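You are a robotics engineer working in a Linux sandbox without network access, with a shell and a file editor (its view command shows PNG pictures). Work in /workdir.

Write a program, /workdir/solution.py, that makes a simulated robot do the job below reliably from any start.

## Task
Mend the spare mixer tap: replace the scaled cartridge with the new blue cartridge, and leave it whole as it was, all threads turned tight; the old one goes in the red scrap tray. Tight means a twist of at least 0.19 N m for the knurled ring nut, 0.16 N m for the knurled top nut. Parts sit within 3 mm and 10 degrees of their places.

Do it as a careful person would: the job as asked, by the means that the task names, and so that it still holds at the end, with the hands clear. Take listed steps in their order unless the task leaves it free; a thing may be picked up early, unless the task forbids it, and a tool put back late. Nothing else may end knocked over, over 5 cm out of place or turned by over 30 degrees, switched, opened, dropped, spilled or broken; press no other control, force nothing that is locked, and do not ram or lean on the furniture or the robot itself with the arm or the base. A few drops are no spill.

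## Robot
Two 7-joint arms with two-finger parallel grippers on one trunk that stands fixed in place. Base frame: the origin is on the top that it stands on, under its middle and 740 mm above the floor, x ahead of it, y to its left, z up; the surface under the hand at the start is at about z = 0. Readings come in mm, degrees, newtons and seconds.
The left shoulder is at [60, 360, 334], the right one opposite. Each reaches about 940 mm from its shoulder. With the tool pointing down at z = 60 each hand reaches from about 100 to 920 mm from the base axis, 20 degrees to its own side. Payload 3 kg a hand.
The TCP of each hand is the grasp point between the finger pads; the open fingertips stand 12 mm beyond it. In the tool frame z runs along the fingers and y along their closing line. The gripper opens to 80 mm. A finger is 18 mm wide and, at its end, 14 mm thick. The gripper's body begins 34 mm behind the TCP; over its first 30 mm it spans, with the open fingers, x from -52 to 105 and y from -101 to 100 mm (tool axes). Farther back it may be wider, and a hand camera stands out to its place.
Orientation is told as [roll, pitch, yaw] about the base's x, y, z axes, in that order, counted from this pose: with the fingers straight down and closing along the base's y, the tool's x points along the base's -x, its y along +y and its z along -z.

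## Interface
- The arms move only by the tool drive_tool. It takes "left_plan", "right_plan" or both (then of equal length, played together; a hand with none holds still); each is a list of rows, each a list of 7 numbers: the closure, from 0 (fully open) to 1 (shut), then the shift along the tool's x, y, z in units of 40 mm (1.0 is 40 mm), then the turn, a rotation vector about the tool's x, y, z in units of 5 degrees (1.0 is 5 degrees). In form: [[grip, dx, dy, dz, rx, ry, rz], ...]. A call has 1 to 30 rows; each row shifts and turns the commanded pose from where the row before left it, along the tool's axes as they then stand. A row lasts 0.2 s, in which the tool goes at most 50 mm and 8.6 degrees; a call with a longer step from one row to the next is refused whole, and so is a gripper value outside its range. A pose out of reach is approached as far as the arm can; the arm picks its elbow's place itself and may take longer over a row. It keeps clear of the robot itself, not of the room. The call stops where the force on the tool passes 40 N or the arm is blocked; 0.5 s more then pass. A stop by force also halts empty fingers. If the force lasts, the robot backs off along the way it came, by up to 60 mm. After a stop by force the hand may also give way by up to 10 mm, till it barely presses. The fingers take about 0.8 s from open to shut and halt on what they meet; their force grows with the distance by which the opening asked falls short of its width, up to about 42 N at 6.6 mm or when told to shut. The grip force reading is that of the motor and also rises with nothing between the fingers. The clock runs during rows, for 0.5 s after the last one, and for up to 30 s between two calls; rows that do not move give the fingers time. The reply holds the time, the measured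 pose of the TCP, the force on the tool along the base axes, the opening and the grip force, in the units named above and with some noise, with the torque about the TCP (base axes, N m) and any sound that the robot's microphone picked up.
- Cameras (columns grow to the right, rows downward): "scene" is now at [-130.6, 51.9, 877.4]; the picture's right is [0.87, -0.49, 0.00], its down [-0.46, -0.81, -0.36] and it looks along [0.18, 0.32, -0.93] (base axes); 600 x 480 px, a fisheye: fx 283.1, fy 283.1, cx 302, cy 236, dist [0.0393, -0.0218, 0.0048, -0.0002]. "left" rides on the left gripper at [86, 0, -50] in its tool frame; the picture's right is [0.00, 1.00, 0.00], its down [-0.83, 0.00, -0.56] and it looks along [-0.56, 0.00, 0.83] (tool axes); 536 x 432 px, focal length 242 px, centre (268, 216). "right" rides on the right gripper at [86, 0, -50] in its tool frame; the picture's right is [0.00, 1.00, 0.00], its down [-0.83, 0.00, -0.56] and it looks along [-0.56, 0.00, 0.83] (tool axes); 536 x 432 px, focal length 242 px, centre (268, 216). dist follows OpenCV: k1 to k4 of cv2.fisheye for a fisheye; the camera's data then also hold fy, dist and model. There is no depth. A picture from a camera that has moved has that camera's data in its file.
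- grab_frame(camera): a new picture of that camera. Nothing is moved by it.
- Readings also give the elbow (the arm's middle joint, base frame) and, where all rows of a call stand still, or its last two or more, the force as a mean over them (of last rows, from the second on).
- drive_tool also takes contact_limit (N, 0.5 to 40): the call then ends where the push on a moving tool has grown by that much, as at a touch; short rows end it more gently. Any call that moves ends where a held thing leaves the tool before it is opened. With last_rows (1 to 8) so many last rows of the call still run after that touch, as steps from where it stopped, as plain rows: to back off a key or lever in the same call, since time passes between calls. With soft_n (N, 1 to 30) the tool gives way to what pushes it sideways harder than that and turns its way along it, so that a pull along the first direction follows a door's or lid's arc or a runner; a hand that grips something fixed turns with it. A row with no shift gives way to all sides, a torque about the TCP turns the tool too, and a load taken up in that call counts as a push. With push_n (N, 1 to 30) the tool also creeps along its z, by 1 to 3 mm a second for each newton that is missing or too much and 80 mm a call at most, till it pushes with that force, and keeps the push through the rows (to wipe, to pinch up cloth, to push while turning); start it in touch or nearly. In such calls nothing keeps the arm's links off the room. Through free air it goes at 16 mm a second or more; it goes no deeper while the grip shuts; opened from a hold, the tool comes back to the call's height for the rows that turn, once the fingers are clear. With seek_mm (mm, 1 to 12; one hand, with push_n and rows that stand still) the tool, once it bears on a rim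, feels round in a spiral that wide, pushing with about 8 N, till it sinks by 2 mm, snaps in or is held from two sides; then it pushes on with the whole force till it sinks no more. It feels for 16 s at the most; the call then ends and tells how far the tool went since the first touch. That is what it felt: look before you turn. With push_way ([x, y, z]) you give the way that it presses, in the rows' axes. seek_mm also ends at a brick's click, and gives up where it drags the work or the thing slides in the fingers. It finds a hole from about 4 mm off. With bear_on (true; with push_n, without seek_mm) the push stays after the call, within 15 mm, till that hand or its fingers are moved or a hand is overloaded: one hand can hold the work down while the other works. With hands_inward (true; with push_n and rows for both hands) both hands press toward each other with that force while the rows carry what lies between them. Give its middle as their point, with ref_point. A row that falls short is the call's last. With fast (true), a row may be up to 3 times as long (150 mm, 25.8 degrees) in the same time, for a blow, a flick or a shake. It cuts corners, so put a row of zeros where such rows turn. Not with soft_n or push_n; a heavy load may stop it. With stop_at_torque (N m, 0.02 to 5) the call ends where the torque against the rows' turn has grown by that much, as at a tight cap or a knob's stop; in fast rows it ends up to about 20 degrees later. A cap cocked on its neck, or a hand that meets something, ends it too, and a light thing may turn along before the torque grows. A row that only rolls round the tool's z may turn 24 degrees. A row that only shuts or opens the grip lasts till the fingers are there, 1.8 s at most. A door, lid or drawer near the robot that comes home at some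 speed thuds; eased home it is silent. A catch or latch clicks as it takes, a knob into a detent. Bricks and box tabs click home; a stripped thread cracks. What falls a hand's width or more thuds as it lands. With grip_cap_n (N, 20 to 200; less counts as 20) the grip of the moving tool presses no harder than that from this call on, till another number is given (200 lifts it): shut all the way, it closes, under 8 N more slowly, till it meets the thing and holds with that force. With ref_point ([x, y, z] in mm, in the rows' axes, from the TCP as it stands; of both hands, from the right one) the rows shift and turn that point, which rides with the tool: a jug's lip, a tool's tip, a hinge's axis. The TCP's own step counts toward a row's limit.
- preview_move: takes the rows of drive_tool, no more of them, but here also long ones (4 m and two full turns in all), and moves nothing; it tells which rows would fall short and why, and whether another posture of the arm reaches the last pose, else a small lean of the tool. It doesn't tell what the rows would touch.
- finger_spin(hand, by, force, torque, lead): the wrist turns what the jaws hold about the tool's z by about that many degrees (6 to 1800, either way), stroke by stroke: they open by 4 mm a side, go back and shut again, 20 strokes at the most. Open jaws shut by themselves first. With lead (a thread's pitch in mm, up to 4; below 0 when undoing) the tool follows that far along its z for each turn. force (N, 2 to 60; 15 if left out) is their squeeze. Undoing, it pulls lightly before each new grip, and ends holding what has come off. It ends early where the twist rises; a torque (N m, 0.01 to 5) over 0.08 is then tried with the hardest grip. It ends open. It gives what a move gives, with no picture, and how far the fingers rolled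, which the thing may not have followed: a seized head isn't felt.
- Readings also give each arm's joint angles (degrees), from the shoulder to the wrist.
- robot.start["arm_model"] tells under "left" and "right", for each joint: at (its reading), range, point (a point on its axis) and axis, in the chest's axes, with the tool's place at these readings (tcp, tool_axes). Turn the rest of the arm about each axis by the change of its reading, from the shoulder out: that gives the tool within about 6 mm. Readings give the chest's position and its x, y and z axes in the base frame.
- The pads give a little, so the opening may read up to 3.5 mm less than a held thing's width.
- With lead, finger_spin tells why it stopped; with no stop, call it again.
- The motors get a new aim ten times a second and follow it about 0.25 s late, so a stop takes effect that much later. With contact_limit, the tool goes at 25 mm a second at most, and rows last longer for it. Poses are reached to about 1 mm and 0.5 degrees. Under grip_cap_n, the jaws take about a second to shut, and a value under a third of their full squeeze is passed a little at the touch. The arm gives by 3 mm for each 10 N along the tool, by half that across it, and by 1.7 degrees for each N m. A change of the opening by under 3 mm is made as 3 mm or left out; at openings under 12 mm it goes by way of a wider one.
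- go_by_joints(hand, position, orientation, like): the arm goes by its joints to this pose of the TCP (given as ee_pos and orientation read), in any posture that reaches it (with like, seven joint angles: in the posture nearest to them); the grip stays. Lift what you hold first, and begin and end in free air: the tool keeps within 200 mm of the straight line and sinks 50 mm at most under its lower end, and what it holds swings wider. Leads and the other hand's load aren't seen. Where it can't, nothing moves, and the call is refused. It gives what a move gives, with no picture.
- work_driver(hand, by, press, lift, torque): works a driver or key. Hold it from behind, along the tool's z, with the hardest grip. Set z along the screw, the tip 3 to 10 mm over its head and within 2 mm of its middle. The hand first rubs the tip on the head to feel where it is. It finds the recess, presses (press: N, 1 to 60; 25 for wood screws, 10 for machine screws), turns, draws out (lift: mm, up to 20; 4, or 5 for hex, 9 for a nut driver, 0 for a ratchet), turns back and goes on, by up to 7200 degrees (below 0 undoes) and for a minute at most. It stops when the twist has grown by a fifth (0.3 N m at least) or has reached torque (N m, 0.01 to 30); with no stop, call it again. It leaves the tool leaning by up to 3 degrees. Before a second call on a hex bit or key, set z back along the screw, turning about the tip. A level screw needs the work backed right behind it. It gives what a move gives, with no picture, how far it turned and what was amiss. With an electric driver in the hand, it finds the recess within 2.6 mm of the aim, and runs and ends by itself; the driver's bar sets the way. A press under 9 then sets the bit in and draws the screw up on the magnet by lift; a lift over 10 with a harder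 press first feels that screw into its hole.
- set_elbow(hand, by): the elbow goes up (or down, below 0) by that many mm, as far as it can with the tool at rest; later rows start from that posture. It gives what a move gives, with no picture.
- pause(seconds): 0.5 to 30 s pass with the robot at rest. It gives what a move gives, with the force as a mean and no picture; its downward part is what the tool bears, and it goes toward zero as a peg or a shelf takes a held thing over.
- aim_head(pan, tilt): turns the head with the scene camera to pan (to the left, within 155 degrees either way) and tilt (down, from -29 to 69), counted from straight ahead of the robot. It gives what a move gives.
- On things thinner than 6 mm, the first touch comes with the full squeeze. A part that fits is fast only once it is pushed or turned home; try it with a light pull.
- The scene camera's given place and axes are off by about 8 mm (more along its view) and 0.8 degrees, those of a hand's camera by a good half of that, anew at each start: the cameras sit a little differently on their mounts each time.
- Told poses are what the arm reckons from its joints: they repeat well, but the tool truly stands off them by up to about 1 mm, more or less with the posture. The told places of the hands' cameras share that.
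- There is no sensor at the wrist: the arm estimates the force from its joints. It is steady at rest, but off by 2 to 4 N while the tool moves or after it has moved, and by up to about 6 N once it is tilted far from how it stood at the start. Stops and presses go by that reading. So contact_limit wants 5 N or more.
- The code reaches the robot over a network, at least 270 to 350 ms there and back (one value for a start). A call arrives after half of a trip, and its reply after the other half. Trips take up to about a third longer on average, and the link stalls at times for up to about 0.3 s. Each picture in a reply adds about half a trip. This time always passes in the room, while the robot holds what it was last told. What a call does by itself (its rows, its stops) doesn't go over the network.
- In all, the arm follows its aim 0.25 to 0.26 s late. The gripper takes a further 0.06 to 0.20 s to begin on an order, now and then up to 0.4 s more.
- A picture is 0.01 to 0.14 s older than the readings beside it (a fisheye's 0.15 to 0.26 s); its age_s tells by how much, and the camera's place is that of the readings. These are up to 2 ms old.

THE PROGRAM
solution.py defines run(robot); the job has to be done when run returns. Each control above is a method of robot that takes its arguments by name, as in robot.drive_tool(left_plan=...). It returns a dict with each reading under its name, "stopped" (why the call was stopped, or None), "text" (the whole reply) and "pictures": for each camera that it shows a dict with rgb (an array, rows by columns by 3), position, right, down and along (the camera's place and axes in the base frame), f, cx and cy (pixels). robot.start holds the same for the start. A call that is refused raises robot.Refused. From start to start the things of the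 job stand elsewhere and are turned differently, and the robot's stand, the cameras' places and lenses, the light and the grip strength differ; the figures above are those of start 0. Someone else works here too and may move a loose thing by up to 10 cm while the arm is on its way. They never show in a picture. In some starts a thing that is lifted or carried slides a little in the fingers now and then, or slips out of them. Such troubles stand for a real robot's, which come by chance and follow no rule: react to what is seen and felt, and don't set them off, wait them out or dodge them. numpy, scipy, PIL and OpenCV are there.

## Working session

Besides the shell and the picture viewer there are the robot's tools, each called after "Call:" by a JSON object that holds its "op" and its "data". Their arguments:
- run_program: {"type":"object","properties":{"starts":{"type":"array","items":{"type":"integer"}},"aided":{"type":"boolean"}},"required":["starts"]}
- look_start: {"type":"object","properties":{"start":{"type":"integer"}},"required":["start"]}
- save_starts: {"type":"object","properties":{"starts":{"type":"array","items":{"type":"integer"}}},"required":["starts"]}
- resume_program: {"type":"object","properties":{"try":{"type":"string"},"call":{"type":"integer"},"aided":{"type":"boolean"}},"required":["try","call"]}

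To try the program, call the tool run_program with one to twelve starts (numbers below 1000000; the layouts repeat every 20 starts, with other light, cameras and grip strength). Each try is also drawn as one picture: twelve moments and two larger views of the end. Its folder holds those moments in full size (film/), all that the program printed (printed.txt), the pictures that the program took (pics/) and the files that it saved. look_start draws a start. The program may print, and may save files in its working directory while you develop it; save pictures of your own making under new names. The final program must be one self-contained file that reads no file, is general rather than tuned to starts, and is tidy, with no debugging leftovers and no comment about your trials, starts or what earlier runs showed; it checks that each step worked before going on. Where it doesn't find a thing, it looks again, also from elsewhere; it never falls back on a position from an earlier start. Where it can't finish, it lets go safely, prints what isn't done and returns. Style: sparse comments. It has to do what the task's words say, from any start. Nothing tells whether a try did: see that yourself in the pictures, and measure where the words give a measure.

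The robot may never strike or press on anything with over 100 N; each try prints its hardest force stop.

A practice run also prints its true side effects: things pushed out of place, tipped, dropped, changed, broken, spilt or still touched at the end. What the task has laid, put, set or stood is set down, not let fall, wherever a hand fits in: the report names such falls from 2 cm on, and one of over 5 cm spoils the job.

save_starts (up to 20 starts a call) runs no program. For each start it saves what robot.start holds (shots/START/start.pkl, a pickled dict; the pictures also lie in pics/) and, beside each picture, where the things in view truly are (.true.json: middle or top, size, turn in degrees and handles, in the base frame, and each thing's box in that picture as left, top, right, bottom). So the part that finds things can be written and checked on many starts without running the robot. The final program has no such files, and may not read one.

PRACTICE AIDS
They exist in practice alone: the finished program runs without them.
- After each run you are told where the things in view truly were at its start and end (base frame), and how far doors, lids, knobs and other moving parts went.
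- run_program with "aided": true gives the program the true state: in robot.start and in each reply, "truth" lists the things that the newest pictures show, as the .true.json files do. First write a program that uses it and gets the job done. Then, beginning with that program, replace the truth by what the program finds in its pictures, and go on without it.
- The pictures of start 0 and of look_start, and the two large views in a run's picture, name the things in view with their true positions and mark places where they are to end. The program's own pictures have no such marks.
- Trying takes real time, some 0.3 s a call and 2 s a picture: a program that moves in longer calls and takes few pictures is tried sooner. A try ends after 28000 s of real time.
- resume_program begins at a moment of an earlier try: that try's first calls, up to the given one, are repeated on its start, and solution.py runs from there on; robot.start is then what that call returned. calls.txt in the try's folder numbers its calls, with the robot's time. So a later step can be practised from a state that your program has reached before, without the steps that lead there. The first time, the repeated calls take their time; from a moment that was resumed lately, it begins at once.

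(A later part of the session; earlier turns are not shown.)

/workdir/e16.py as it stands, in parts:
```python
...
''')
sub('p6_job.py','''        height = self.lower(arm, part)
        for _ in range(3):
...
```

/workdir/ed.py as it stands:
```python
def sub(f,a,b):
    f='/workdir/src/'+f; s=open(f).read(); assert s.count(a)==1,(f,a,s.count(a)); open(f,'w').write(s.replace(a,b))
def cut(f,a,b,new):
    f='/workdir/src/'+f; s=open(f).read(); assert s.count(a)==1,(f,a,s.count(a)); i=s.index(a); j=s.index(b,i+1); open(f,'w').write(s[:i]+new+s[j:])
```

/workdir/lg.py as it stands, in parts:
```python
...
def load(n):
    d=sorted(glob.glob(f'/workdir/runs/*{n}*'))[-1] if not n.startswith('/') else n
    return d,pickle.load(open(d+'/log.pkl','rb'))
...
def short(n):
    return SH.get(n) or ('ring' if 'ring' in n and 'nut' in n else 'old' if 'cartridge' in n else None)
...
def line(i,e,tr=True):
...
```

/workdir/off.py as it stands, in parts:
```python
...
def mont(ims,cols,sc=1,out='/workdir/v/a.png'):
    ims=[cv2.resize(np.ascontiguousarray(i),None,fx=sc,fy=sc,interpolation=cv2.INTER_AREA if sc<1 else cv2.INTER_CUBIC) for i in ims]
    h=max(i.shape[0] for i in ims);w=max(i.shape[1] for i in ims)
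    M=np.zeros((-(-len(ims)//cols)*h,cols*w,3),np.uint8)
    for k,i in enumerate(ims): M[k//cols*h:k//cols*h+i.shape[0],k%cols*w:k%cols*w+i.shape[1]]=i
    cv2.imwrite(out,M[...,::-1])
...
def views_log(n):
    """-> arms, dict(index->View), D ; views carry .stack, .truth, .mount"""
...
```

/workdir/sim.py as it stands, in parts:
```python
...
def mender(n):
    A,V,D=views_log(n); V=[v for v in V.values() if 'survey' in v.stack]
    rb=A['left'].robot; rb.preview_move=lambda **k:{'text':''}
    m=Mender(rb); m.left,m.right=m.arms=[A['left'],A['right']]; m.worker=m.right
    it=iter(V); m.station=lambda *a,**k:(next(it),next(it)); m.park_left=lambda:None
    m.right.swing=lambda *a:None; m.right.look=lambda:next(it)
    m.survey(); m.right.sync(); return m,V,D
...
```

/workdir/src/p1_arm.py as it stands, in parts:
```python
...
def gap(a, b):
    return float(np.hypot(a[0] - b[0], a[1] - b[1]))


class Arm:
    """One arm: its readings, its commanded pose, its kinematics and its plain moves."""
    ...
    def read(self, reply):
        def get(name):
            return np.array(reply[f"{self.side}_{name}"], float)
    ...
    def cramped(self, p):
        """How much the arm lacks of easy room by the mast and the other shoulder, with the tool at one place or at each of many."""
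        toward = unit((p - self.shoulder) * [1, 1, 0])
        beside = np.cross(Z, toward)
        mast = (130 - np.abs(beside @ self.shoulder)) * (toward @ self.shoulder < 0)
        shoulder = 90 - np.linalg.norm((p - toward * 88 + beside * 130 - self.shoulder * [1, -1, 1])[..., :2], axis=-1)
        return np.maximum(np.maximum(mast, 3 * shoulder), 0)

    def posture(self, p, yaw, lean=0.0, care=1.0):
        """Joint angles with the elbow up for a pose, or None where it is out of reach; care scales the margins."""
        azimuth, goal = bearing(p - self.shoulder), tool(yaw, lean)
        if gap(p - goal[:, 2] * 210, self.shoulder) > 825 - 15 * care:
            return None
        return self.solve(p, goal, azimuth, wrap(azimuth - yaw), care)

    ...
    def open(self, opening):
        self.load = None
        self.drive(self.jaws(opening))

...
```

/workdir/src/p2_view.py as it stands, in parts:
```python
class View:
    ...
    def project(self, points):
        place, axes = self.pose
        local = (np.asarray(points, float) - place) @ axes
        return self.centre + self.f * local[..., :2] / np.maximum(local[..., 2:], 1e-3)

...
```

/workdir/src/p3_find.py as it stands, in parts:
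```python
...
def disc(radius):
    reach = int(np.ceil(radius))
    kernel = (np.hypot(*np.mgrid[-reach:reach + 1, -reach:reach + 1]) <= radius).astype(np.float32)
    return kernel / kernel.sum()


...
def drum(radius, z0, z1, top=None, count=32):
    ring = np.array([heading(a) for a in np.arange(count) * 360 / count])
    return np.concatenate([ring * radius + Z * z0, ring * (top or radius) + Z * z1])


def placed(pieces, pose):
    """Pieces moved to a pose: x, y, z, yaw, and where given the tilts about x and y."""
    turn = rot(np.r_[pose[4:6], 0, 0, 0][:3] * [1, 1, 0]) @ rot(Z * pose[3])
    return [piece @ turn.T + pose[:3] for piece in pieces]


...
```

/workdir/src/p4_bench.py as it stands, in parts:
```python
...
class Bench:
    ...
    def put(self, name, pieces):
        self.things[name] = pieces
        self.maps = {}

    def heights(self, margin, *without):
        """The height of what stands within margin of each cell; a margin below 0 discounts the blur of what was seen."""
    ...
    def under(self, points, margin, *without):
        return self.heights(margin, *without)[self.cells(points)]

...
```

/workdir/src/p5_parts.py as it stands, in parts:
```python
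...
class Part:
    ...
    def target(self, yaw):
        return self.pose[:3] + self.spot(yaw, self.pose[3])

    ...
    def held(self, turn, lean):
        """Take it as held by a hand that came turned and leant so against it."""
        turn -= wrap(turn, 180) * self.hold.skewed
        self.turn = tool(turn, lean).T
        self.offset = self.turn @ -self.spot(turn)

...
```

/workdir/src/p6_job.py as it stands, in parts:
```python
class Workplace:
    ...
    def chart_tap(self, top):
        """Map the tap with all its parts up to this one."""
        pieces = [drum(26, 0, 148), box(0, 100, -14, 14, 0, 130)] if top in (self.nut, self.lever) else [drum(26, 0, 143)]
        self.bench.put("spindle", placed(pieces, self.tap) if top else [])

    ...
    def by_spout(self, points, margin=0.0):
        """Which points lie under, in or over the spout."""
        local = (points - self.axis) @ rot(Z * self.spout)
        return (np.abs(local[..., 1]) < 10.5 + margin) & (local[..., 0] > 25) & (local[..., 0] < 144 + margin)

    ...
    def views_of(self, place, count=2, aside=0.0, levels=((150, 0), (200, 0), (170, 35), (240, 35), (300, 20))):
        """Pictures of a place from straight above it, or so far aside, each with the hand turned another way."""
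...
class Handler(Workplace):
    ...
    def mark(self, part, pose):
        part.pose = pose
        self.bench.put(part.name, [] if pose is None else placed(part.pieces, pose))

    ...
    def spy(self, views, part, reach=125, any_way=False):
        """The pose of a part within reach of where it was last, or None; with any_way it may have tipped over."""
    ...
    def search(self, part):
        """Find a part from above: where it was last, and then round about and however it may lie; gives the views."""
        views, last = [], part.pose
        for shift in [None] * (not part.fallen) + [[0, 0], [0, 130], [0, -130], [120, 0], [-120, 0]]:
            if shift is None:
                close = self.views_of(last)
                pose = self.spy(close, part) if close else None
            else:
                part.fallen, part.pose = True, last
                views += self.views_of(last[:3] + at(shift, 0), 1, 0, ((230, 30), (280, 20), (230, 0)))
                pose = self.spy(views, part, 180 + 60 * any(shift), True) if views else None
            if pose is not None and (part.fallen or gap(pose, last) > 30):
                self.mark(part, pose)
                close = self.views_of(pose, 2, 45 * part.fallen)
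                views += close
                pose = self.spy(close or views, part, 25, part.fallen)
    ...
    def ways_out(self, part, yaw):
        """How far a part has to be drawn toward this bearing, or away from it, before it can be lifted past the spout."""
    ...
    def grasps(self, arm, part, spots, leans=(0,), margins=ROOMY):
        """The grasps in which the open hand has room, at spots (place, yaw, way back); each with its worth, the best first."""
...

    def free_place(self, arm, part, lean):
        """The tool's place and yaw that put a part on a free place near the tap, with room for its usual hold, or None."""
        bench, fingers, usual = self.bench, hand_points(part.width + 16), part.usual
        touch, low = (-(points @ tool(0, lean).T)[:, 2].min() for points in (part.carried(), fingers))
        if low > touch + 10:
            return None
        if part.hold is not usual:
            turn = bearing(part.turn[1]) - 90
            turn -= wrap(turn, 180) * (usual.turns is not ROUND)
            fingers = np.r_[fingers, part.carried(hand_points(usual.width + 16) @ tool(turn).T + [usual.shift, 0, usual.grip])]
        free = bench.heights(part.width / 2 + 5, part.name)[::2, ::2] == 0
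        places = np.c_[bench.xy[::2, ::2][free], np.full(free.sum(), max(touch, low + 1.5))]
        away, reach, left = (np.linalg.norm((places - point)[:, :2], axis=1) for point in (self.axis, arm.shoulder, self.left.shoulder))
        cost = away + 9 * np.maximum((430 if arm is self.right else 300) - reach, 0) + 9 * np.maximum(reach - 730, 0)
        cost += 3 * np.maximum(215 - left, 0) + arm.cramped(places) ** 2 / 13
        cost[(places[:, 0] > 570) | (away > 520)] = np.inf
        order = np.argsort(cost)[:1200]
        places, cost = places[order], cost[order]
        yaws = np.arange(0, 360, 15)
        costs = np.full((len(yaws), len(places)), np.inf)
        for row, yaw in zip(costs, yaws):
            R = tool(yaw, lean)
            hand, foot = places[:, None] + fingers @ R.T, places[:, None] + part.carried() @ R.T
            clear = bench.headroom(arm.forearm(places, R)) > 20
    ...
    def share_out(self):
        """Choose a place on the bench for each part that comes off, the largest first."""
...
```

View /workdir/runs/048_start1007/film.png

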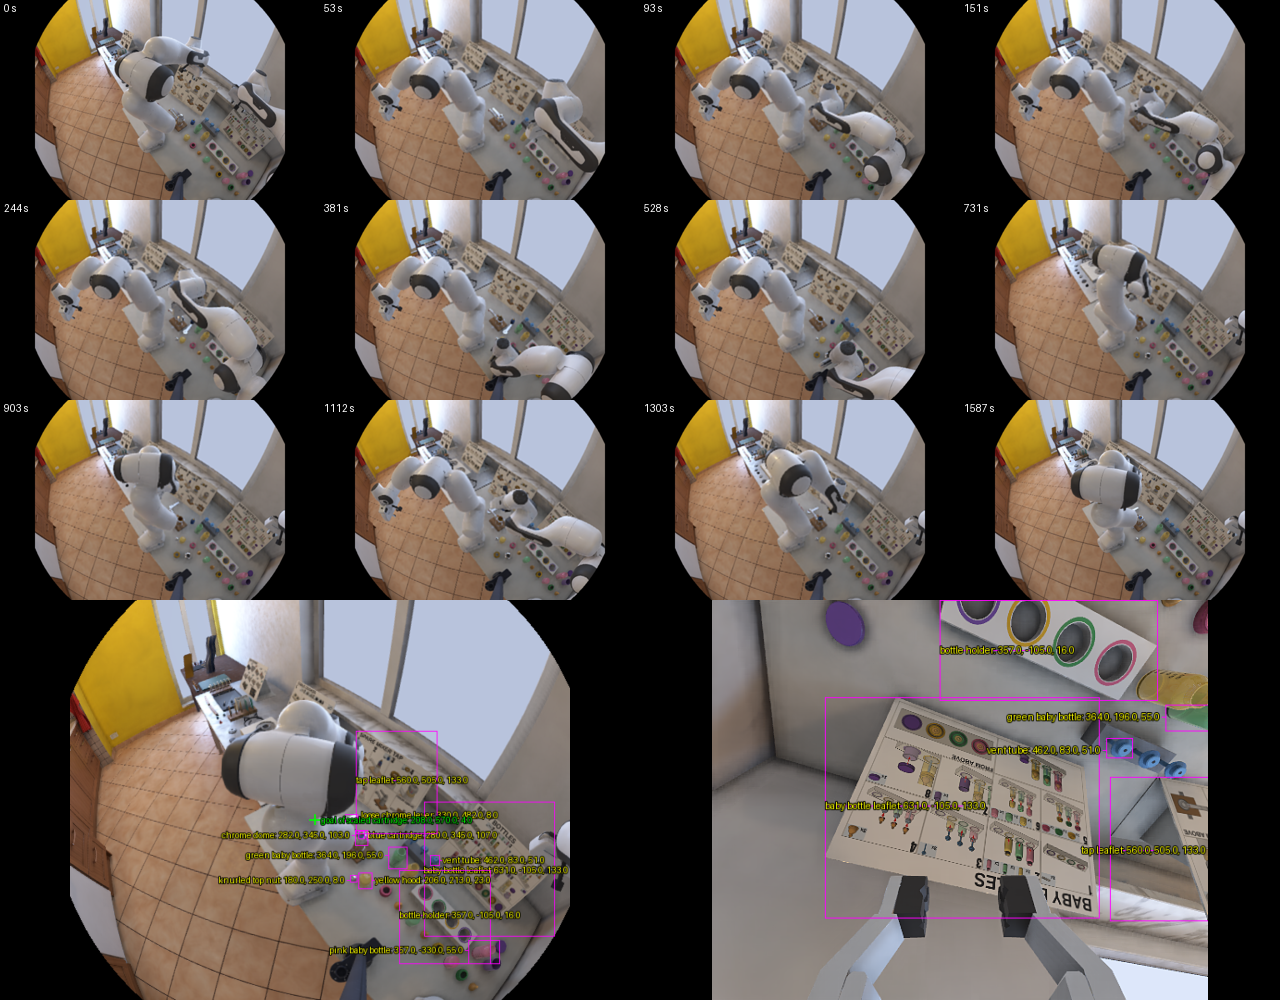

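```bash
cd /workdir && cat > t45.py <<'EOF'
import sys,glob
from lg import *
for d in sorted(glob.glob('/workdir/runs/0[34][0-9]_*')):
    if d[-12:]<'38' and 0: continue
    try: D=pickle.load(open(d+'/log.pkl','rb'))
    except: continue
    L=D['log']; rows=[(e['reply']['right_elbow'][1],i) for i,e in enumerate(L) if 'right_elbow' in e.get('reply',{})]
    if not rows: continue
    y,i=min(rows)
    if y<-395: print(d.split('/')[-1],y,sum(r[0]<-395 for r in rows),line(i,L[i],False)[:150],L[i]['reply']['right_joint angles'][:4])
EOF
timeout 550 python t45.py
```

```text
033_start93 -412.9 1 531 883s r ake:top nut/search:top nut/views_of/go/straighten/take_posture [ 48.3  98.  649.9] y-100 w80.0 F[ 0 -1  0] T0.04  [91.6, -23.9, 1.3, 102.2]
034_start108 -430.9 6 190 279s r remove:dome/lift_off:dome/go/straighten/move [232.3  44.7 363.2] y-25 w51.1 F[ 1  1 -2] T-0.14  [-54.7, 33.8, 129.2, 134.2]
035_start101 -410.0 2 345 599s r install:dome/take:dome/pick:dome/go/straighten/move [281.7  45.9 326.3] y-146 w66.6 F[ 0  0 -1] T0.03  [-55.0, 28.1, 121.7, 133.9]
035_start108 -434.9 10 360 598s r install:dome/take:dome/pick:dome/go/straighten/move [231.1  45.2 368.8] y-123 w66.2 F[2 2 0] T-0.07  [-47.5, 39.2, 124.9, 132.8]
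037_start100 -414.9 5 145 218s r job/_tip:top nut/search:top nut/views_of/look [ 195.3 -219.9  170.2] y90 w79.9 F[-1  0 -1] T-0.07  [54.9, -27.5, 6.5, 172.0]
037_start102 -411.0 1 324 518s r e:new cartridge/search:new cartridge/views_of/use/swing/follow [456.5  34.9 378.5] y45 w80.0 F[-1  1  0] T-0.05  [-33.6, 45.3, 99.7, 107.7]
037_start106 -431.0 3 202 291s r job/remove:lever/lift_off:lever/go/arrives/straighten/move [282.8  44.1 367.8] y90 w79.9 F[ 2  1 -1] T0.02  [-46.1, 39.2, 118.9, 128.7]
038_start128 -433.9 3 330 584s r install:dome/take:dome/pick:dome/arrives/straighten/move [231.1  44.8 371.2] y-128 w66.5 F[2 1 1] T0.07  [-48.6, 38.3, 125.8, 132.7]
040_start1 -467.0 40 72 94s r job/take_posture [388.2 -63.9 484.8] y117 w25.2 F[-4 -2 -2] T-0.27  [42.6, -43.1, -1.5, 152.9]
041_start143 -413.0 5 402 657s r er/_try:lever/<lambda>:lever/flip:lever/turn_over:lever/follow [ 385.6 -106.6  474.5] y152 w37.1 F[0 1 1] T-0.09  [19.0, -43.7, -0.6, 156.3]
041_start145 -403.2 1 354 557s r :top nut/flip:top nut/ready:top nut/turn_over:top nut/use/move [180.8 -21.6 240.1] y172 w22.4 F[0 0 1] T-0.06  [53.9, -26.6, 17.4, 159.4]
043_start154 -455.0 13 663 1027s r ridge/ready:new cartridge/turn_over:new cartridge/follow/_slip [371.6 -95.3 496.6] y-49 w52.5 F[-1  2 -2] T-0.16  [30.5, -49.7, 0.5, 155.2]
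044_start161 -454.1 14 403 655s r ridge/ready:old cartridge/turn_over:old cartridge/follow/_slip [372.8 -94.2 498.7] y-49 w52.5 F[-1  0  0] T-0.20  [30.4, -49.4, 0.7, 154.7]
044_start165 -431.9 7 135 220s r op nut/lay_aside:top nut/arrives/straighten/move/_slip:top nut [281.6  44.2 365.8] y101 w22.8 F[ 1 -1 -1] T-0.09  [-46.1, 39.2, 118.9, 129.1]
044_start166 -455.2 13 360 591s r ridge/ready:old cartridge/turn_over:old cartridge/follow/_slip [371.8 -96.  497.5] y-50 w52.4 F[2 0 3] T0.12  [30.4, -49.9, 0.6, 155.3]
044_start168 -462.8 13 521 839s r d cartridge/turn_over:old cartridge/follow/_slip:old cartridge [373.1 -95.6 498.6] y131 w24.6 F[1 0 0] T-0.01  [32.9, -49.7, -1.2, 155.1]
045_start170 -469.9 14 399 685s r ridge/ready:new cartridge/turn_over:new cartridge/take_posture [366.4 -88.1 507.7] y-57 w40.3 F[ 1 -4  2] T-0.02  [35.4, -50.6, 0.8, 154.3]
047_start184 -488.1 13 371 588s r w cartridge/ready:new cartridge/turn_over:new cartridge/follow [360.5 -78.2 517.6] y116 w50.2 F[0 1 1] T-0.01  [41.5, -50.4, -1.1, 153.1]
047_start188 -479.1 16 772 1755s r install:lever/fit_on:lever/arrives/straighten/move [232.3  44.7 456.3] y68 w37.2 F[ 1 -1 -1] T-0.03  [-70.0, 38.5, 146.1, 133.9]
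048_start1007 -461.8 4 332 558s r rescue:lever/ready:lever/turn_over:lever/use/swing/follow [148.1 -15.6 287.6] y-149 w21.8 F[0 0 1] T0.14 STOP the right upper arm leant on  [95.4, -32.7, -19.4, 155.5]
048_start1018 -485.1 8 207 366s r remove:ring nut/lay_aside:ring nut/arrives/straighten/move [232.5  -6.9 404.9] y104 w45.8 F[-1 -1 -2] T-0.06  [-63.4, 42.4, 138.4, 136.0]
```

```bash
cd /workdir && python lg.py 048_start1003 420 462 "LOOK|views_of/look" | cut -c1-250; cat off.py | head -60; ls runs/048_start1003/pics | tail -12
```

```text
423 739s r op nut/take:top nut/ready:top nut/search:top nut/views_of/look [167.6 142.9 150. ] y78 w79.6 F[ 0  0 -1] T-0.27 
424 LOOK op nut/take:top nut/ready:top nut/search:top nut/views_of/look new[281  46 107]y-90t0 lev[282  85 123]y-90t4 dome[282  45 103]y-90t0 nut[79 -9  8]y39t0 old[278 280  40]y-83t0 tray[282 285  13]y-90t0
429 744s r op nut/take:top nut/ready:top nut/search:top nut/views_of/look [235.5  55.3 150.3] y-2 w79.6 F[0 1 0] T-0.12 
430 LOOK op nut/take:top nut/ready:top nut/search:top nut/views_of/look new[281  46 107]y-90t0 lev[282  85 123]y-90t4 dome[282  45 103]y-90t0 nut[79 -9  8]y39t0 old[278 280  40]y-83t0 tray[282 285  13]y-90t0
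435 751s r op nut/take:top nut/ready:top nut/search:top nut/views_of/look [160.  106.6 229.8] y78 w79.6 F[-2  0  1] T-0.11 
436 LOOK op nut/take:top nut/ready:top nut/search:top nut/views_of/look new[281  46 107]y-90t0 lev[282  85 123]y-90t4 dome[282  45 103]y-90t0 nut[79 -9  8]y39t0 old[278 280  40]y-83t0 tray[282 285  13]y-90t0
441 757s r op nut/take:top nut/ready:top nut/search:top nut/views_of/look [199.  189.  229.7] y1 w79.6 F[-1  0 -3] T-0.11 
442 LOOK op nut/take:top nut/ready:top nut/search:top nut/views_of/look new[281  46 107]y-90t0 lev[282  85 123]y-90t4 dome[282  45 103]y-90t0 nut[79 -9  8]y39t0 old[278 280  40]y-83t0 tray[282 285  13]y-90t0
447 764s r op nut/take:top nut/ready:top nut/search:top nut/views_of/look [163.8 -24.1 230. ] y72 w79.6 F[0 2 0] T-0.01 
448 LOOK op nut/take:top nut/ready:top nut/search:top nut/views_of/look new[281  46 107]y-90t0 lev[282  85 123]y-90t4 dome[282  45 103]y-90t0 nut[79 -9  8]y39t0 tray[282 285  13]y-90t0
453 770s r op nut/take:top nut/ready:top nut/search:top nut/views_of/look [291.7 103.  230.3] y63 w79.6 F[ 0 -1  0] T-0.07 
454 LOOK op nut/take:top nut/ready:top nut/search:top nut/views_of/look new[281  46 107]y-90t0 lev[282  85 123]y-90t4 dome[282  45 103]y-90t0 nut[79 -9  8]y39t0 old[278 280  40]y-83t0 tray[282 285  13]y-90t0
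459 778s r op nut/take:top nut/ready:top nut/search:top nut/views_of/look [112.8  79.7 229.2] y14 w79.6 F[2 0 0] T-0.13 
460 LOOK op nut/take:top nut/ready:top nut/search:top nut/views_of/look new[281  46 107]y-90t0 lev[282  85 123]y-90t4 dome[282  45 103]y-90t0 nut[79 -9  8]y39t0 old[278 280  40]y-83t0 tray[282 285  13]y-90t0
"""offline helpers"""
import pickle,glob,json,sys,time,os
import numpy as np,cv2
exec(''.join(open(f).read() for f in sorted(glob.glob('/workdir/src/p[0-9]*.py'))))
def loadpic(f):
    j=json.load(open(f[:-4]+'.json')); j['rgb']=cv2.imread(f)[...,::-1].copy(); return j
class Rb: pass
def arms_of(start,d):
    r=Rb(); r.start=dict(start); r.start['pictures']={s:loadpic(f'{d}/pics/000_{s}.png') for s in ('left','right')}
    A={s:Arm(r,s) for s in ('left','right')}
    for a in A.values(): a.pair=list(A.values())
    return A
def survey(d):
    D=pickle.load(open(d+'/data.pkl','rb')); A=arms_of(D['start'],d); V=[]
    for s in D['shots']:
        [a.read(s['reply']) for a in A.values()]; v=View(s['pic'],A[s['side']]); v.tag=s['tag']; v.reply=s['reply']; V.append(v)
    return A,V,D['truth']
SURV=sorted(glob.glob('/workdir/runs/019_*')+glob.glob('/workdir/runs/020_*'))
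def mont(ims,cols,sc=1,out='/workdir/v/a.png'):
    ims=[cv2.resize(np.ascontiguousarray(i),None,fx=sc,fy=sc,interpolation=cv2.INTER_AREA if sc<1 else cv2.INTER_CUBIC) for i in ims]
    h=max(i.shape[0] for i in ims);w=max(i.shape[1] for i in ims)
    M=np.zeros((-(-len(ims)//cols)*h,cols*w,3),np.uint8)
    for k,i in enumerate(ims): M[k//cols*h:k//cols*h+i.shape[0],k%cols*w:k%cols*w+i.shape[1]]=i
    cv2.imwrite(out,M[...,::-1])
def draw(v,pieces,sc=3,box_=None,col=(0,255,0),im=None,pad=25):
    e,s,w,n=trace(v,pieces,2)
    if im is None: im=cv2.resize(v.rgb,None,fx=sc,fy=sc,interpolation=cv2.INTER_CUBIC)
    for p in w: cv2.circle(im,tuple(np.round((p+0.5)*sc-0.5).astype(int)),1 if sc>3 else 0,col,-1)
    if box_ is None: return im
    c=(w.min(0)+w.max(0))/2 if len(w) else v.size/2
    return cv2.getRectSubPix(im,(box_[0]*sc,box_[1]*sc),tuple(map(float,c*sc)))
import lg
def views_log(n):
    """-> arms, dict(index->View), D ; views carry .stack, .truth, .mount"""
    d,D=lg.load(n); A=arms_of(D['start'],d); V={}
    for i,e in enumerate(D['log']):
        r=e.get('reply')
        if not r: continue
        if 'left_ee_pos' in r:
            for a in A.values(): a.read(r)
        if 'pic' in e:
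            p=dict(e['pic']); p['rgb']=cv2.imdecode(p['rgb'],1)
            v=View(p,A[e['kw']['camera']]); v.stack='/'.join(e['stack']); v.truth={t['name']:t for t in r.get('truth',[])}; v.mount=e['mount']; v.i=i
            V[i]=v; v.arm.mount=e['mount']
    return A,V,D
481_right.json
481_right.png
487_right.json
487_right.png
493_right.json
493_right.png
499_right.json
499_right.png
505_right.json
505_right.png
512_right.json
512_right.png
```

```bash
cd /workdir && cat > t46.py <<'EOF'
from off import *
A,V,D=views_log('048_start1003')
ims=[]
for i in (424,430,436,442,448,460):
    v=V[i]; im=v.rgb.copy(); p=v.project(np.array([[79,-9,8.]]))[0]
    cv2.circle(im,tuple(p.astype(int)),28,(0,255,0),1); ims.append(im)
mont(ims,3,0.9)
EOF
python t46.py
```

```text
(no output)
```

View /workdir/v/a.png

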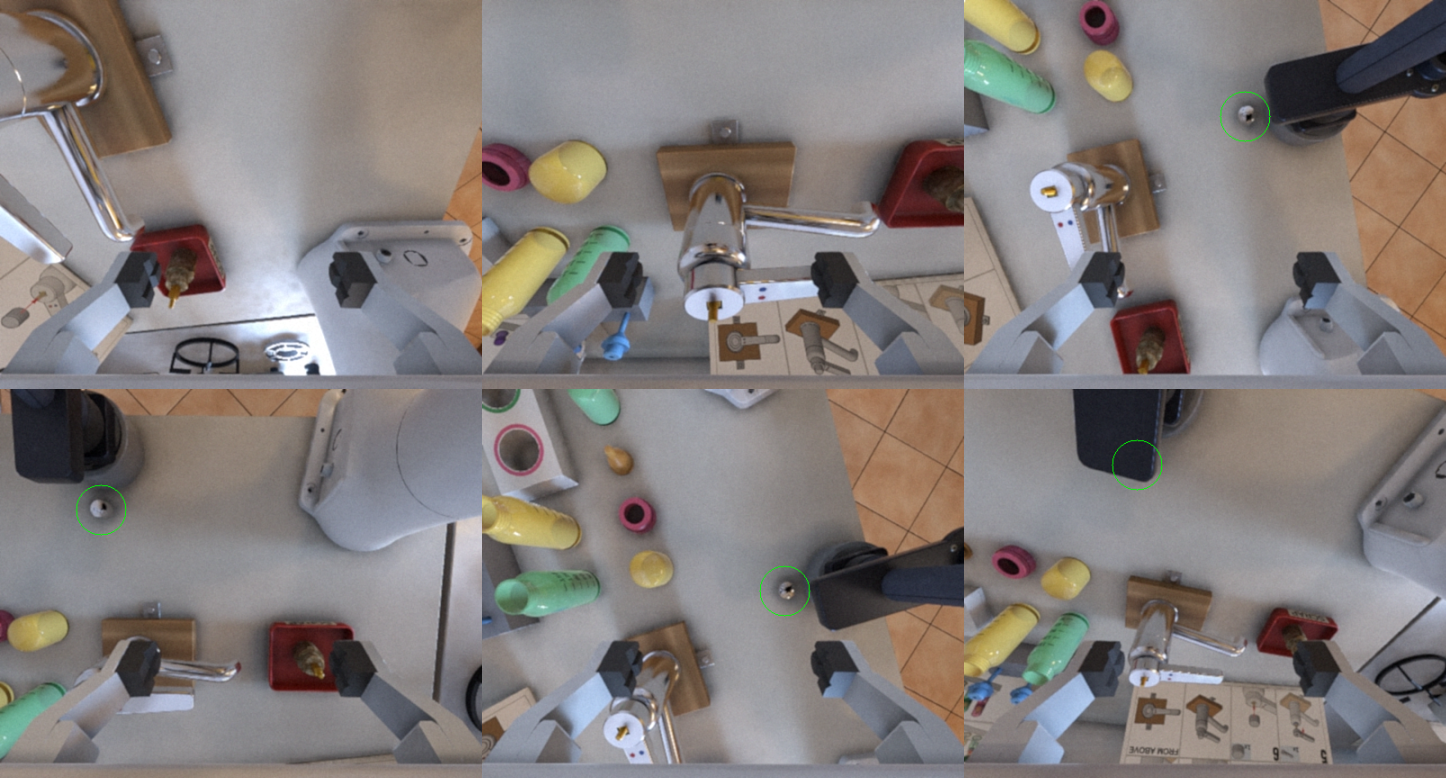

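```bash
cd /workdir && cat > t47.py <<'EOF'
import sys,glob
from lg import *
tot=0
for d in sorted(glob.glob('/workdir/runs/0[234][0-9]_*')):
    n=int(d.split('/')[-1][:3])
    if n not in (27,31,33,34,35,36,38,42,45,47,48): continue
    try: D=pickle.load(open(d+'/log.pkl','rb'))
    except: continue
    tot+=1
    L=D['log']; last={}; held=set(); 
    for i,e in enumerate(L):
        r=e.get('reply',{})
        if e['call']=='drive_tool' and 'clock' in r:
            for s in('left','right'):
                for k,(c,j) in last.items():
                    if np.linalg.norm(np.array(r[s+'_ee_pos'])-c)<(60 if k in('lev','new','old') else 25): held.add(k)
        for t in r.get('truth',[]) if e['call']=='grab_frame' else []:
            k=short(t['name'])
            if not k or 'centre' not in t: continue
            c=np.array(t['centre'],float)
            if k in last and k not in held and np.linalg.norm(c-last[k][0])>15 and c[2]<45 and last[k][0][2]<45:
                print(d.split('/')[-1],k,last[k][1],i,last[k][0][:2],'->',c[:2],round(float(np.linalg.norm(c-last[k][0]))),'OK' if 'mended' in open(d+'/printed.txt').read() else 'FAIL')
            last[k]=(c,i); held.discard(k)
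print(tot)
EOF
timeout 570 python t47.py
```

```text
027_start64 ring 239 256 [380. 270.] -> [462. 283.] 83 FAIL
031_start49 nut 256 262 [120. 120.] -> [111. 184.] 65 FAIL
033_start93 dome 237 243 [172.  90.] -> [143.  40.] 58 OK
034_start108 lev 495 515 [227. 420.] -> [315. 396.] 91 OK
036_start102 lev 412 418 [110. 151.] -> [ 39. 203.] 88 OK
036_start106 nut 168 175 [425. 107.] -> [450. 192.] 89 OK
038_start108 dome 290 339 [320. 291.] -> [346. 348.] 63 OK
045_start170 new 320 333 [308.  62.] -> [328.   7.] 62 FAIL
045_start173 ring 298 318 [130. 161.] -> [ 73. 159.] 57 OK
047_start183 nut 488 492 [145.  64.] -> [132.  55.] 16 FAIL
047_start183 nut 607 613 [-128.  -51.] -> [ 719. -233.] 866 FAIL
047_start188 lev 691 710 [261. 371.] -> [185. 426.] 94 OK
048_start1007 lev 684 692 [373. 519.] -> [330. 482.] 57 FAIL
048_start1007 ring 755 765 [101. 150.] -> [ 30. 102.] 86 FAIL
94
```

```bash
cd /workdir && cat sim.py; cat t21.py; cat hm.py
```

```text
"""offline Mender built from a survey log (previews always pass)"""
from off import *
import off
off.note=lambda *a:None
def mender(n):
    A,V,D=views_log(n); V=[v for v in V.values() if 'survey' in v.stack]
    rb=A['left'].robot; rb.preview_move=lambda **k:{'text':''}
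    m=Mender(rb); m.left,m.right=m.arms=[A['left'],A['right']]; m.worker=m.right
    it=iter(V); m.station=lambda *a,**k:(next(it),next(it)); m.park_left=lambda:None
    m.right.swing=lambda *a:None; m.right.look=lambda:next(it)
    m.survey(); m.right.sync(); return m,V,D
def col(H):
    im=cv2.applyColorMap(np.clip(H*255/300,0,255).astype(np.uint8),cv2.COLORMAP_TURBO)[...,::-1].copy(); im[H==0]=255
    return im[::-1,::-1][:,20:-10]
if __name__=='__main__':
    ims=[]
    for n in sys.argv[1:]:
        t=time.time(); m,V,D=mender(n); t1=time.time(); m.share_out(); print(n,round(t1-t,1),round(time.time()-t1,1),{p.name:(np.round(v[0][:2]),v[1]) for p,v in m.places.items()})
        try:
            m.ring.lie(180); print('  tumble',m.free_place(m.right,m.ring,[0,-33,11,48]))
        except Failed as e: print(e)
        ims.append(col(m.bench.heights(1)))
    mont(ims,3,1.9)
from sim import *
ims=[]
for n in sys.argv[1:]:
    m,V,D=mender(n)
    m.right.aim_p=np.array([300.,100,300]); m.share_out(); print(n,{p.name:(np.round(v[0][:2]),v[1]) for p,v in m.places.items()})
    H=m.bench.heights(1); im=cv2.applyColorMap(np.clip(H*255/300,0,255).astype(np.uint8),cv2.COLORMAP_TURBO)[...,::-1].copy(); im[H==0]=255
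    im=cv2.resize(im[::-1,::-1],None,fx=4,fy=4,interpolation=cv2.INTER_NEAREST)
    px=lambda x,y:(int((860-y)/5*4),int((750-x)/5*4))
    for x in range(0,701,100): cv2.putText(im,str(x),px(x,620),0,0.4,(0,0,0)); cv2.line(im,px(x,620),px(x,-400),(170,170,170))
    for y in range(-400,601,100): cv2.putText(im,str(y),px(-60,y),0,0.4,(0,0,0)); cv2.line(im,px(-60,y),px(700,y),(170,170,170))
    ims.append(im[60:,180:-100])
mont(ims,1 if len(ims)<2 else 2,1 if len(ims)<3 else 0.8)
from off import *
ims=[]
for n in sys.argv[1:]:
    d,D=lg.load(n); H=D['heights']; im=cv2.applyColorMap(np.clip(H*255/300,0,255).astype(np.uint8),cv2.COLORMAP_TURBO)[...,::-1].copy(); im[H==0]=255
    ims.append(im[::-1,::-1][:,20:-30])
    
ims+=[cv2.resize(cv2.imread(lg.load(n)[0]+'/film/'+sorted(os.listdir(lg.load(n)[0]+'/film'))[2])[:,60:580,::-1],(234,180)) for n in sys.argv[1:]]
mont(ims,len(sys.argv)-1,1.7)
```

```bash
cd /workdir && python t21.py 048_start1003 048_start1013 048_start1008 048_start1000
```

```text
048_start1003 {'lever': (array([150., 130.]), np.int64(15)), 'dome': (array([370., 100.]), np.int64(180)), 'ring nut': (array([380., 200.]), np.int64(345)), 'top nut': (array([150.,  60.]), np.int64(225))}
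048_start1013 {'lever': (array([140., 150.]), np.int64(150)), 'dome': (array([170.,  60.]), np.int64(180)), 'ring nut': (array([190., 250.]), np.int64(180)), 'top nut': (array([190., 160.]), np.int64(180))}
048_start1008 {'lever': (array([100., 120.]), np.int64(270)), 'dome': (array([320., 220.]), np.int64(0)), 'ring nut': (array([320., 320.]), np.int64(345)), 'top nut': (array([150., 180.]), np.int64(0))}
048_start1000 {'lever': (array([180., 180.]), np.int64(345)), 'dome': (array([350.,  70.]), np.int64(330)), 'ring nut': (array([280., 260.]), np.int64(255)), 'top nut': (array([150.,  60.]), np.int64(345))}
```

View /workdir/v/a.png

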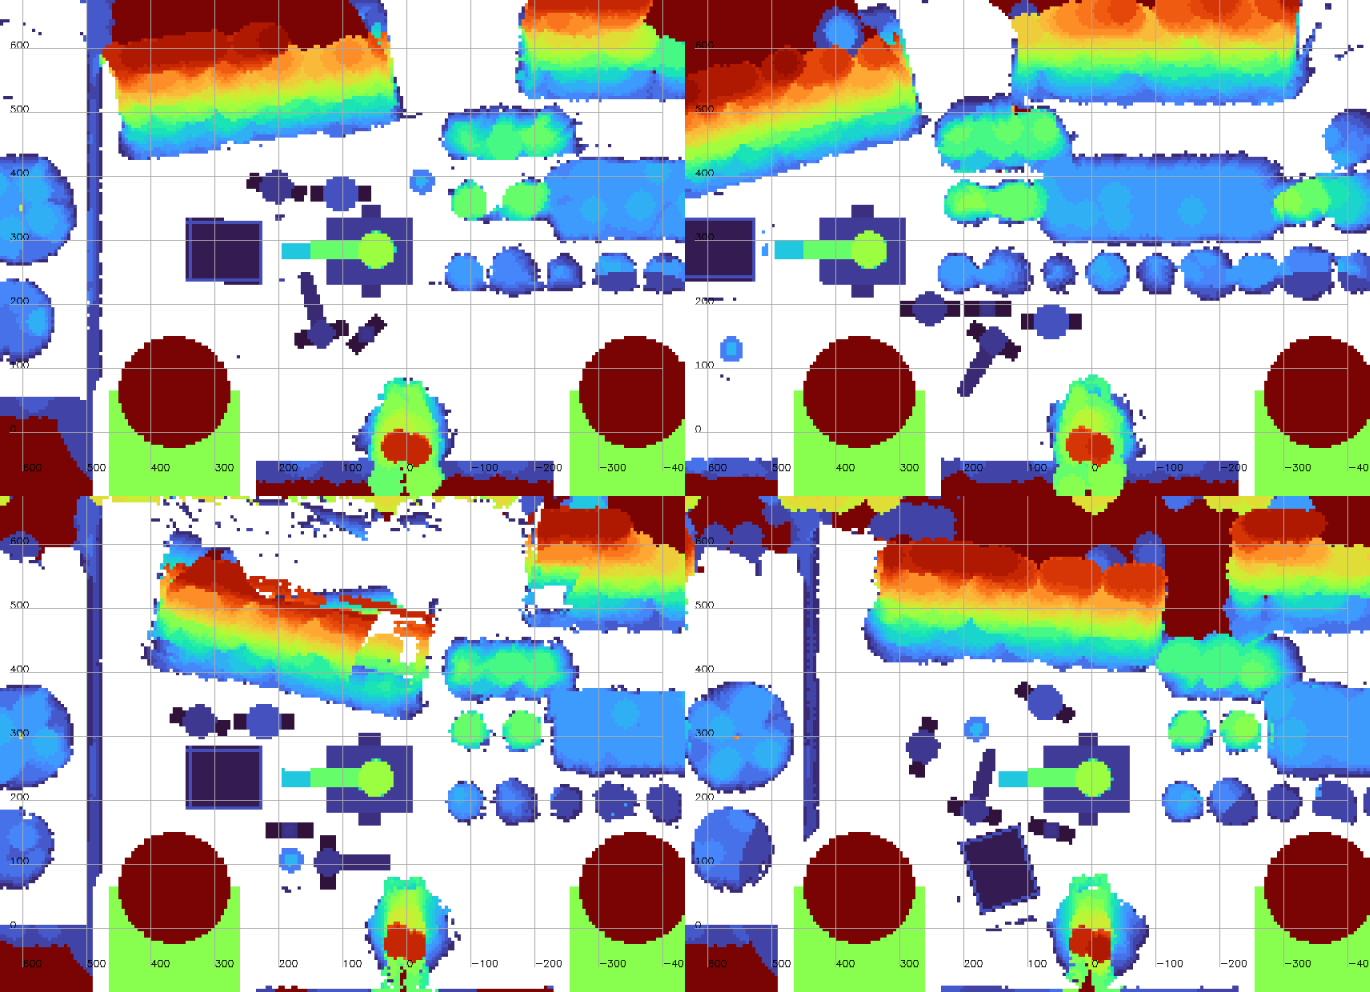

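```bash
cd /workdir && cat > t48.py <<'EOF'
from sim import *
out={}
for n in sys.argv[2:]:
    m,V,D=mender(n); m.right.aim_p=np.array([300.,100,300])
    m.use=lambda a:a; m.reaches=lambda arm,p,yaw,lean=0: arm.posture(p,yaw,lean) is not None
    m.chart_tap(m.ring); m.mark(m.new,None); m.bench.put('scrap',placed([drum(20,0,78)],m.tray))
    part=m.ring; xs=np.arange(0,521,20); ys=np.arange(-200,541,20); G=np.zeros((len(xs),len(ys)),int); t=time.time()
    m.left.posture=lambda *a,**k:None if 0 else Arm.posture(m.left,*a,**k)
    for i,x in enumerate(xs):
        for j,y in enumerate(ys):
            p=np.array([x,y,0.])
            if m.bench.under(p,20,'spout',part.name)>0 and not (np.hypot(x,y)>62 and np.hypot(x,y)<120): continue
            if gap(p,m.left.shoulder)<150 or np.hypot(x,y)<100: G[i,j]=3; continue
            part.pose=np.r_[p,0]; part.grasp=None; part.hold=part.usual
            G[i,j]=3
            for k,mg in ((1,m.ROOMY[-1:]),(2,m.NARROW[-1:])):
                ok=False
                for arm in (m.right,m.left):
                    for lean in (0,15,-15,30,-30,42):
                        spots=[(part.target(yaw),yaw,b) for yaw in np.arange(0,360,15) for b in m.ways_out(part,yaw)]
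                        if m.grasps(arm,part,spots,[lean],mg): ok=True;break
                    if ok:break
                if ok: G[i,j]=k;break
    print(n,time.time()-t); out[n]=(xs,ys,G,m.bench.heights(1))
pickle.dump(out,open(sys.argv[1],'wb'))
EOF
(timeout 560 python t48.py g1.pkl 048_start1003 048_start1013 & timeout 560 python t48.py g2.pkl 048_start1008 048_start1000; wait)
cat > t49.py <<'EOF'
from off import *
ims=[]
for f in ('g1.pkl','g2.pkl'):
  for n,(xs,ys,G,H) in pickle.load(open(f,'rb')).items():
    im=cv2.applyColorMap(np.clip(H*255/300,0,255).astype(np.uint8),cv2.COLORMAP_BONE)[...,::-1].copy()//2+60; im[H==0]=255
    im=cv2.resize(im[::-1,::-1],None,fx=4,fy=4,interpolation=cv2.INTER_NEAREST)
    px=lambda x,y:(int((860-y)/5*4),int((750-x)/5*4))
    for x in range(0,701,100): cv2.putText(im,str(x),px(x,620),0,0.4,(0,0,0))
    for y in range(-400,601,100): cv2.putText(im,str(y),px(-60,y),0,0.4,(0,0,0))
    for i,x in enumerate(xs):
        for j,y in enumerate(ys):
            if G[i,j]: cv2.circle(im,px(x,y),5,[None,(0,200,0),(230,180,0),(255,0,0)][G[i,j]],-1)
    ims.append(im[130:,180:-240])
mont(ims,2,0.9)
EOF
python t49.py
```

```text
048_start1008 41.98695254325867
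048_start1000 39.86152172088623
048_start1003 38.97856140136719
048_start1013 46.452900409698486
```

View /workdir/v/a.png

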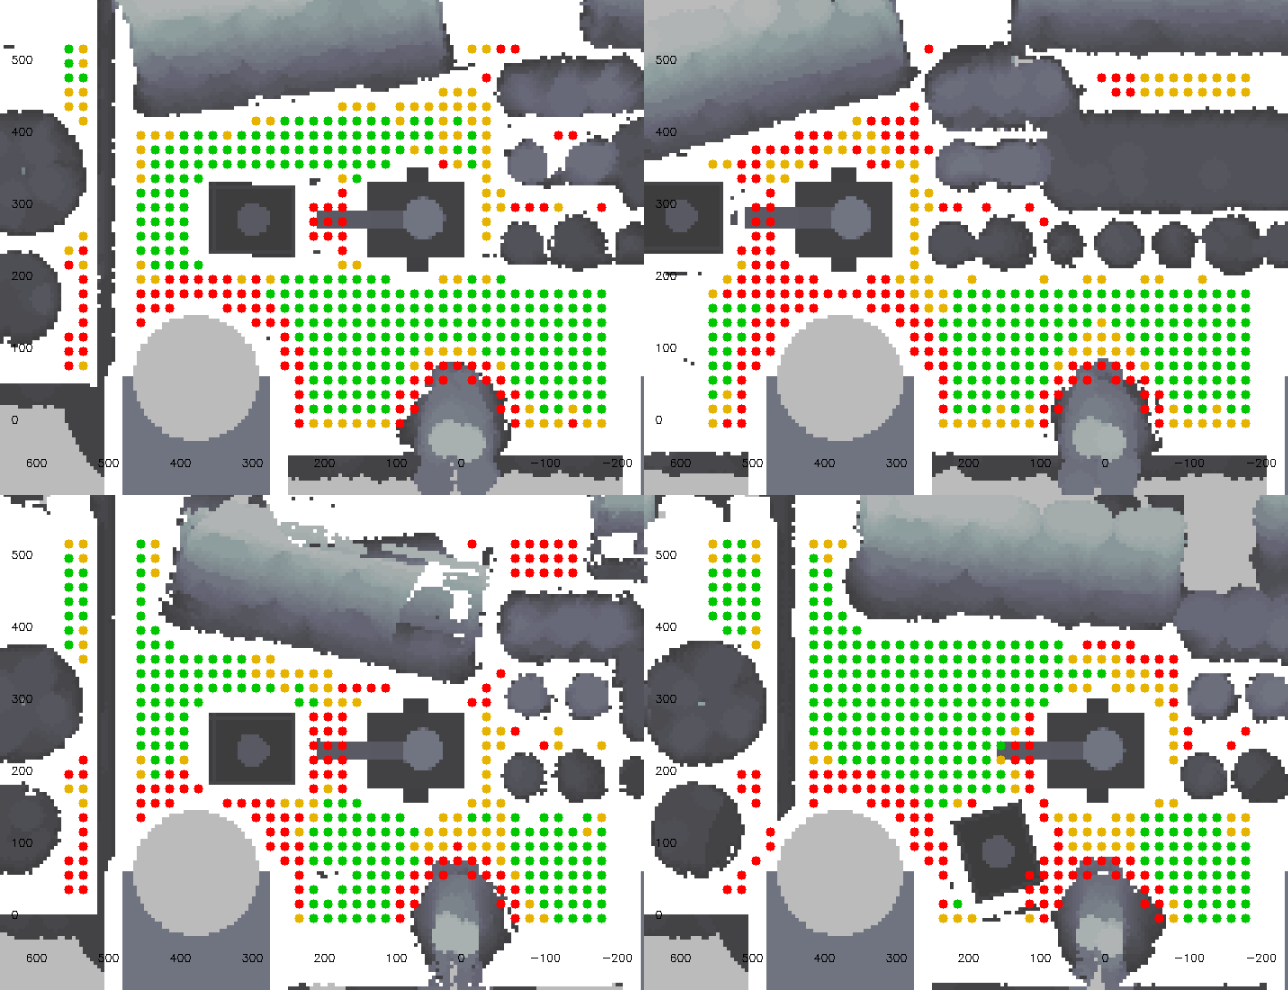

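```bash
cd /workdir && cat > e17.py <<'EOF'
from ed import *
sub('p6_job.py','''    def free_place(self, arm, part, lean):
''','''    def hazard(self, part):
        """For each cell, how much of the free bench round it lies too near the mast, the left arm's foot or the spout for a grasp."""
        bench = self.bench
        mast, foot = (np.linalg.norm(bench.xy - place[:2], axis=2) for place in (0 * X, self.left.shoulder))
        free = bench.heights(part.width / 2, part.name, "spout") == 0
        tight = (np.abs(mast - 80) < 22) | free & ((foot < 150) | self.by_spout(np.dstack([bench.xy, 0 * mast]), 20))
        bad, total = (cv2.filter2D(mask.astype(np.float32), -1, disc(100 / bench.CELL)) for mask in (tight, tight | free))
        return bad / (total + 0.01)

    def free_place(self, arm, part, lean):
''')
sub('p6_job.py','''        away, reach, left = (np.linalg.norm((places - point)[:, :2], axis=1) for point in (self.axis, arm.shoulder, self.left.shoulder))
        cost = away + 9 * np.maximum((430 if arm is self.right else 300) - reach, 0) + 9 * np.maximum(reach - 730, 0)
        cost += 3 * np.maximum(215 - left, 0) + arm.cramped(places) ** 2 / 13
''','''        away, right, left = (np.linalg.norm((places - point)[:, :2], axis=1) for point in (self.axis, self.right.shoulder, self.left.shoulder))
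        cost = away + 9 * np.maximum(np.abs(right - 580) - 150, 0) + 700 * self.hazard(part)[::2, ::2][free]
        cost += (3 * np.maximum(215 - left, 0) if arm is self.right else 9 * np.maximum(300 - left, 0)) + arm.cramped(places) ** 2 / 13
''')
sub('p6_job.py','''                close = self.views_of(last)
                pose = self.spy(close, part) if close else None
''','''                views = close = self.views_of(last)
                pose = self.spy(close, part) if close else None
''')
EOF
cat > t50.py <<'EOF'
from sim import *
G={}
for f in ('g1.pkl','g2.pkl'): G.update(pickle.load(open(f,'rb')))
for n in sys.argv[1:]:
    m,V,D=mender(n); m.right.aim_p=np.array([300.,100,300]); m.share_out(); s=''
    for p,v in m.places.items():
        s+=f"{p.name[:4]}{v[0][:2].astype(int)}y{v[1]} "
        if n in G:
            xs,ys,g,_=G[n]; r=np.hypot(xs[:,None]-v[0][0],ys[None]-v[0][1]); k=(r>50)&(r<100)&(g>0)
            s+=f"({(g[k]==3).mean():.2f}) "
    print(n,s)
EOF
python t50.py 048_start1003 048_start1013 048_start1008 048_start1000; python e17.py; python t50.py 048_start1003 048_start1013 048_start1008 048_start1000
```

```text
048_start1003 leve[150 130]y15 (0.02) dome[370 100]y180 (0.11) ring[380 200]y345 (0.15) top [150  60]y225 (0.14) 
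048_start1013 leve[140 150]y150 (0.11) dome[170  60]y180 (0.06) ring[190 250]y180 (0.48) top [190 160]y180 (0.03) 
048_start1008 leve[100 120]y270 (0.21) dome[320 220]y0 (0.50) ring[320 320]y345 (0.00) top [150 180]y0 (0.54) 
048_start1000 leve[180 180]y345 (0.31) dome[350  70]y330 (0.16) ring[280 260]y255 (0.00) top [150  60]y345 (0.56) 
048_start1003 leve[150 130]y15 (0.02) dome[370 100]y180 (0.11) ring[390 230]y0 (0.08) top [170  50]y225 (0.05) 
048_start1013 leve[160 130]y165 (0.00) dome[170  50]y165 (0.05) ring[190 250]y180 (0.48) top [140 190]y135 (0.29) 
048_start1008 leve[100 120]y270 (0.21) dome[320 220]y0 (0.50) ring[320 320]y345 (0.00) top [150 180]y0 (0.54) 
048_start1000 leve[280 260]y255 (0.00) dome[350  70]y330 (0.16) ring[360 200]y0 (0.00) top [320 320]y30 (0.00) 
```

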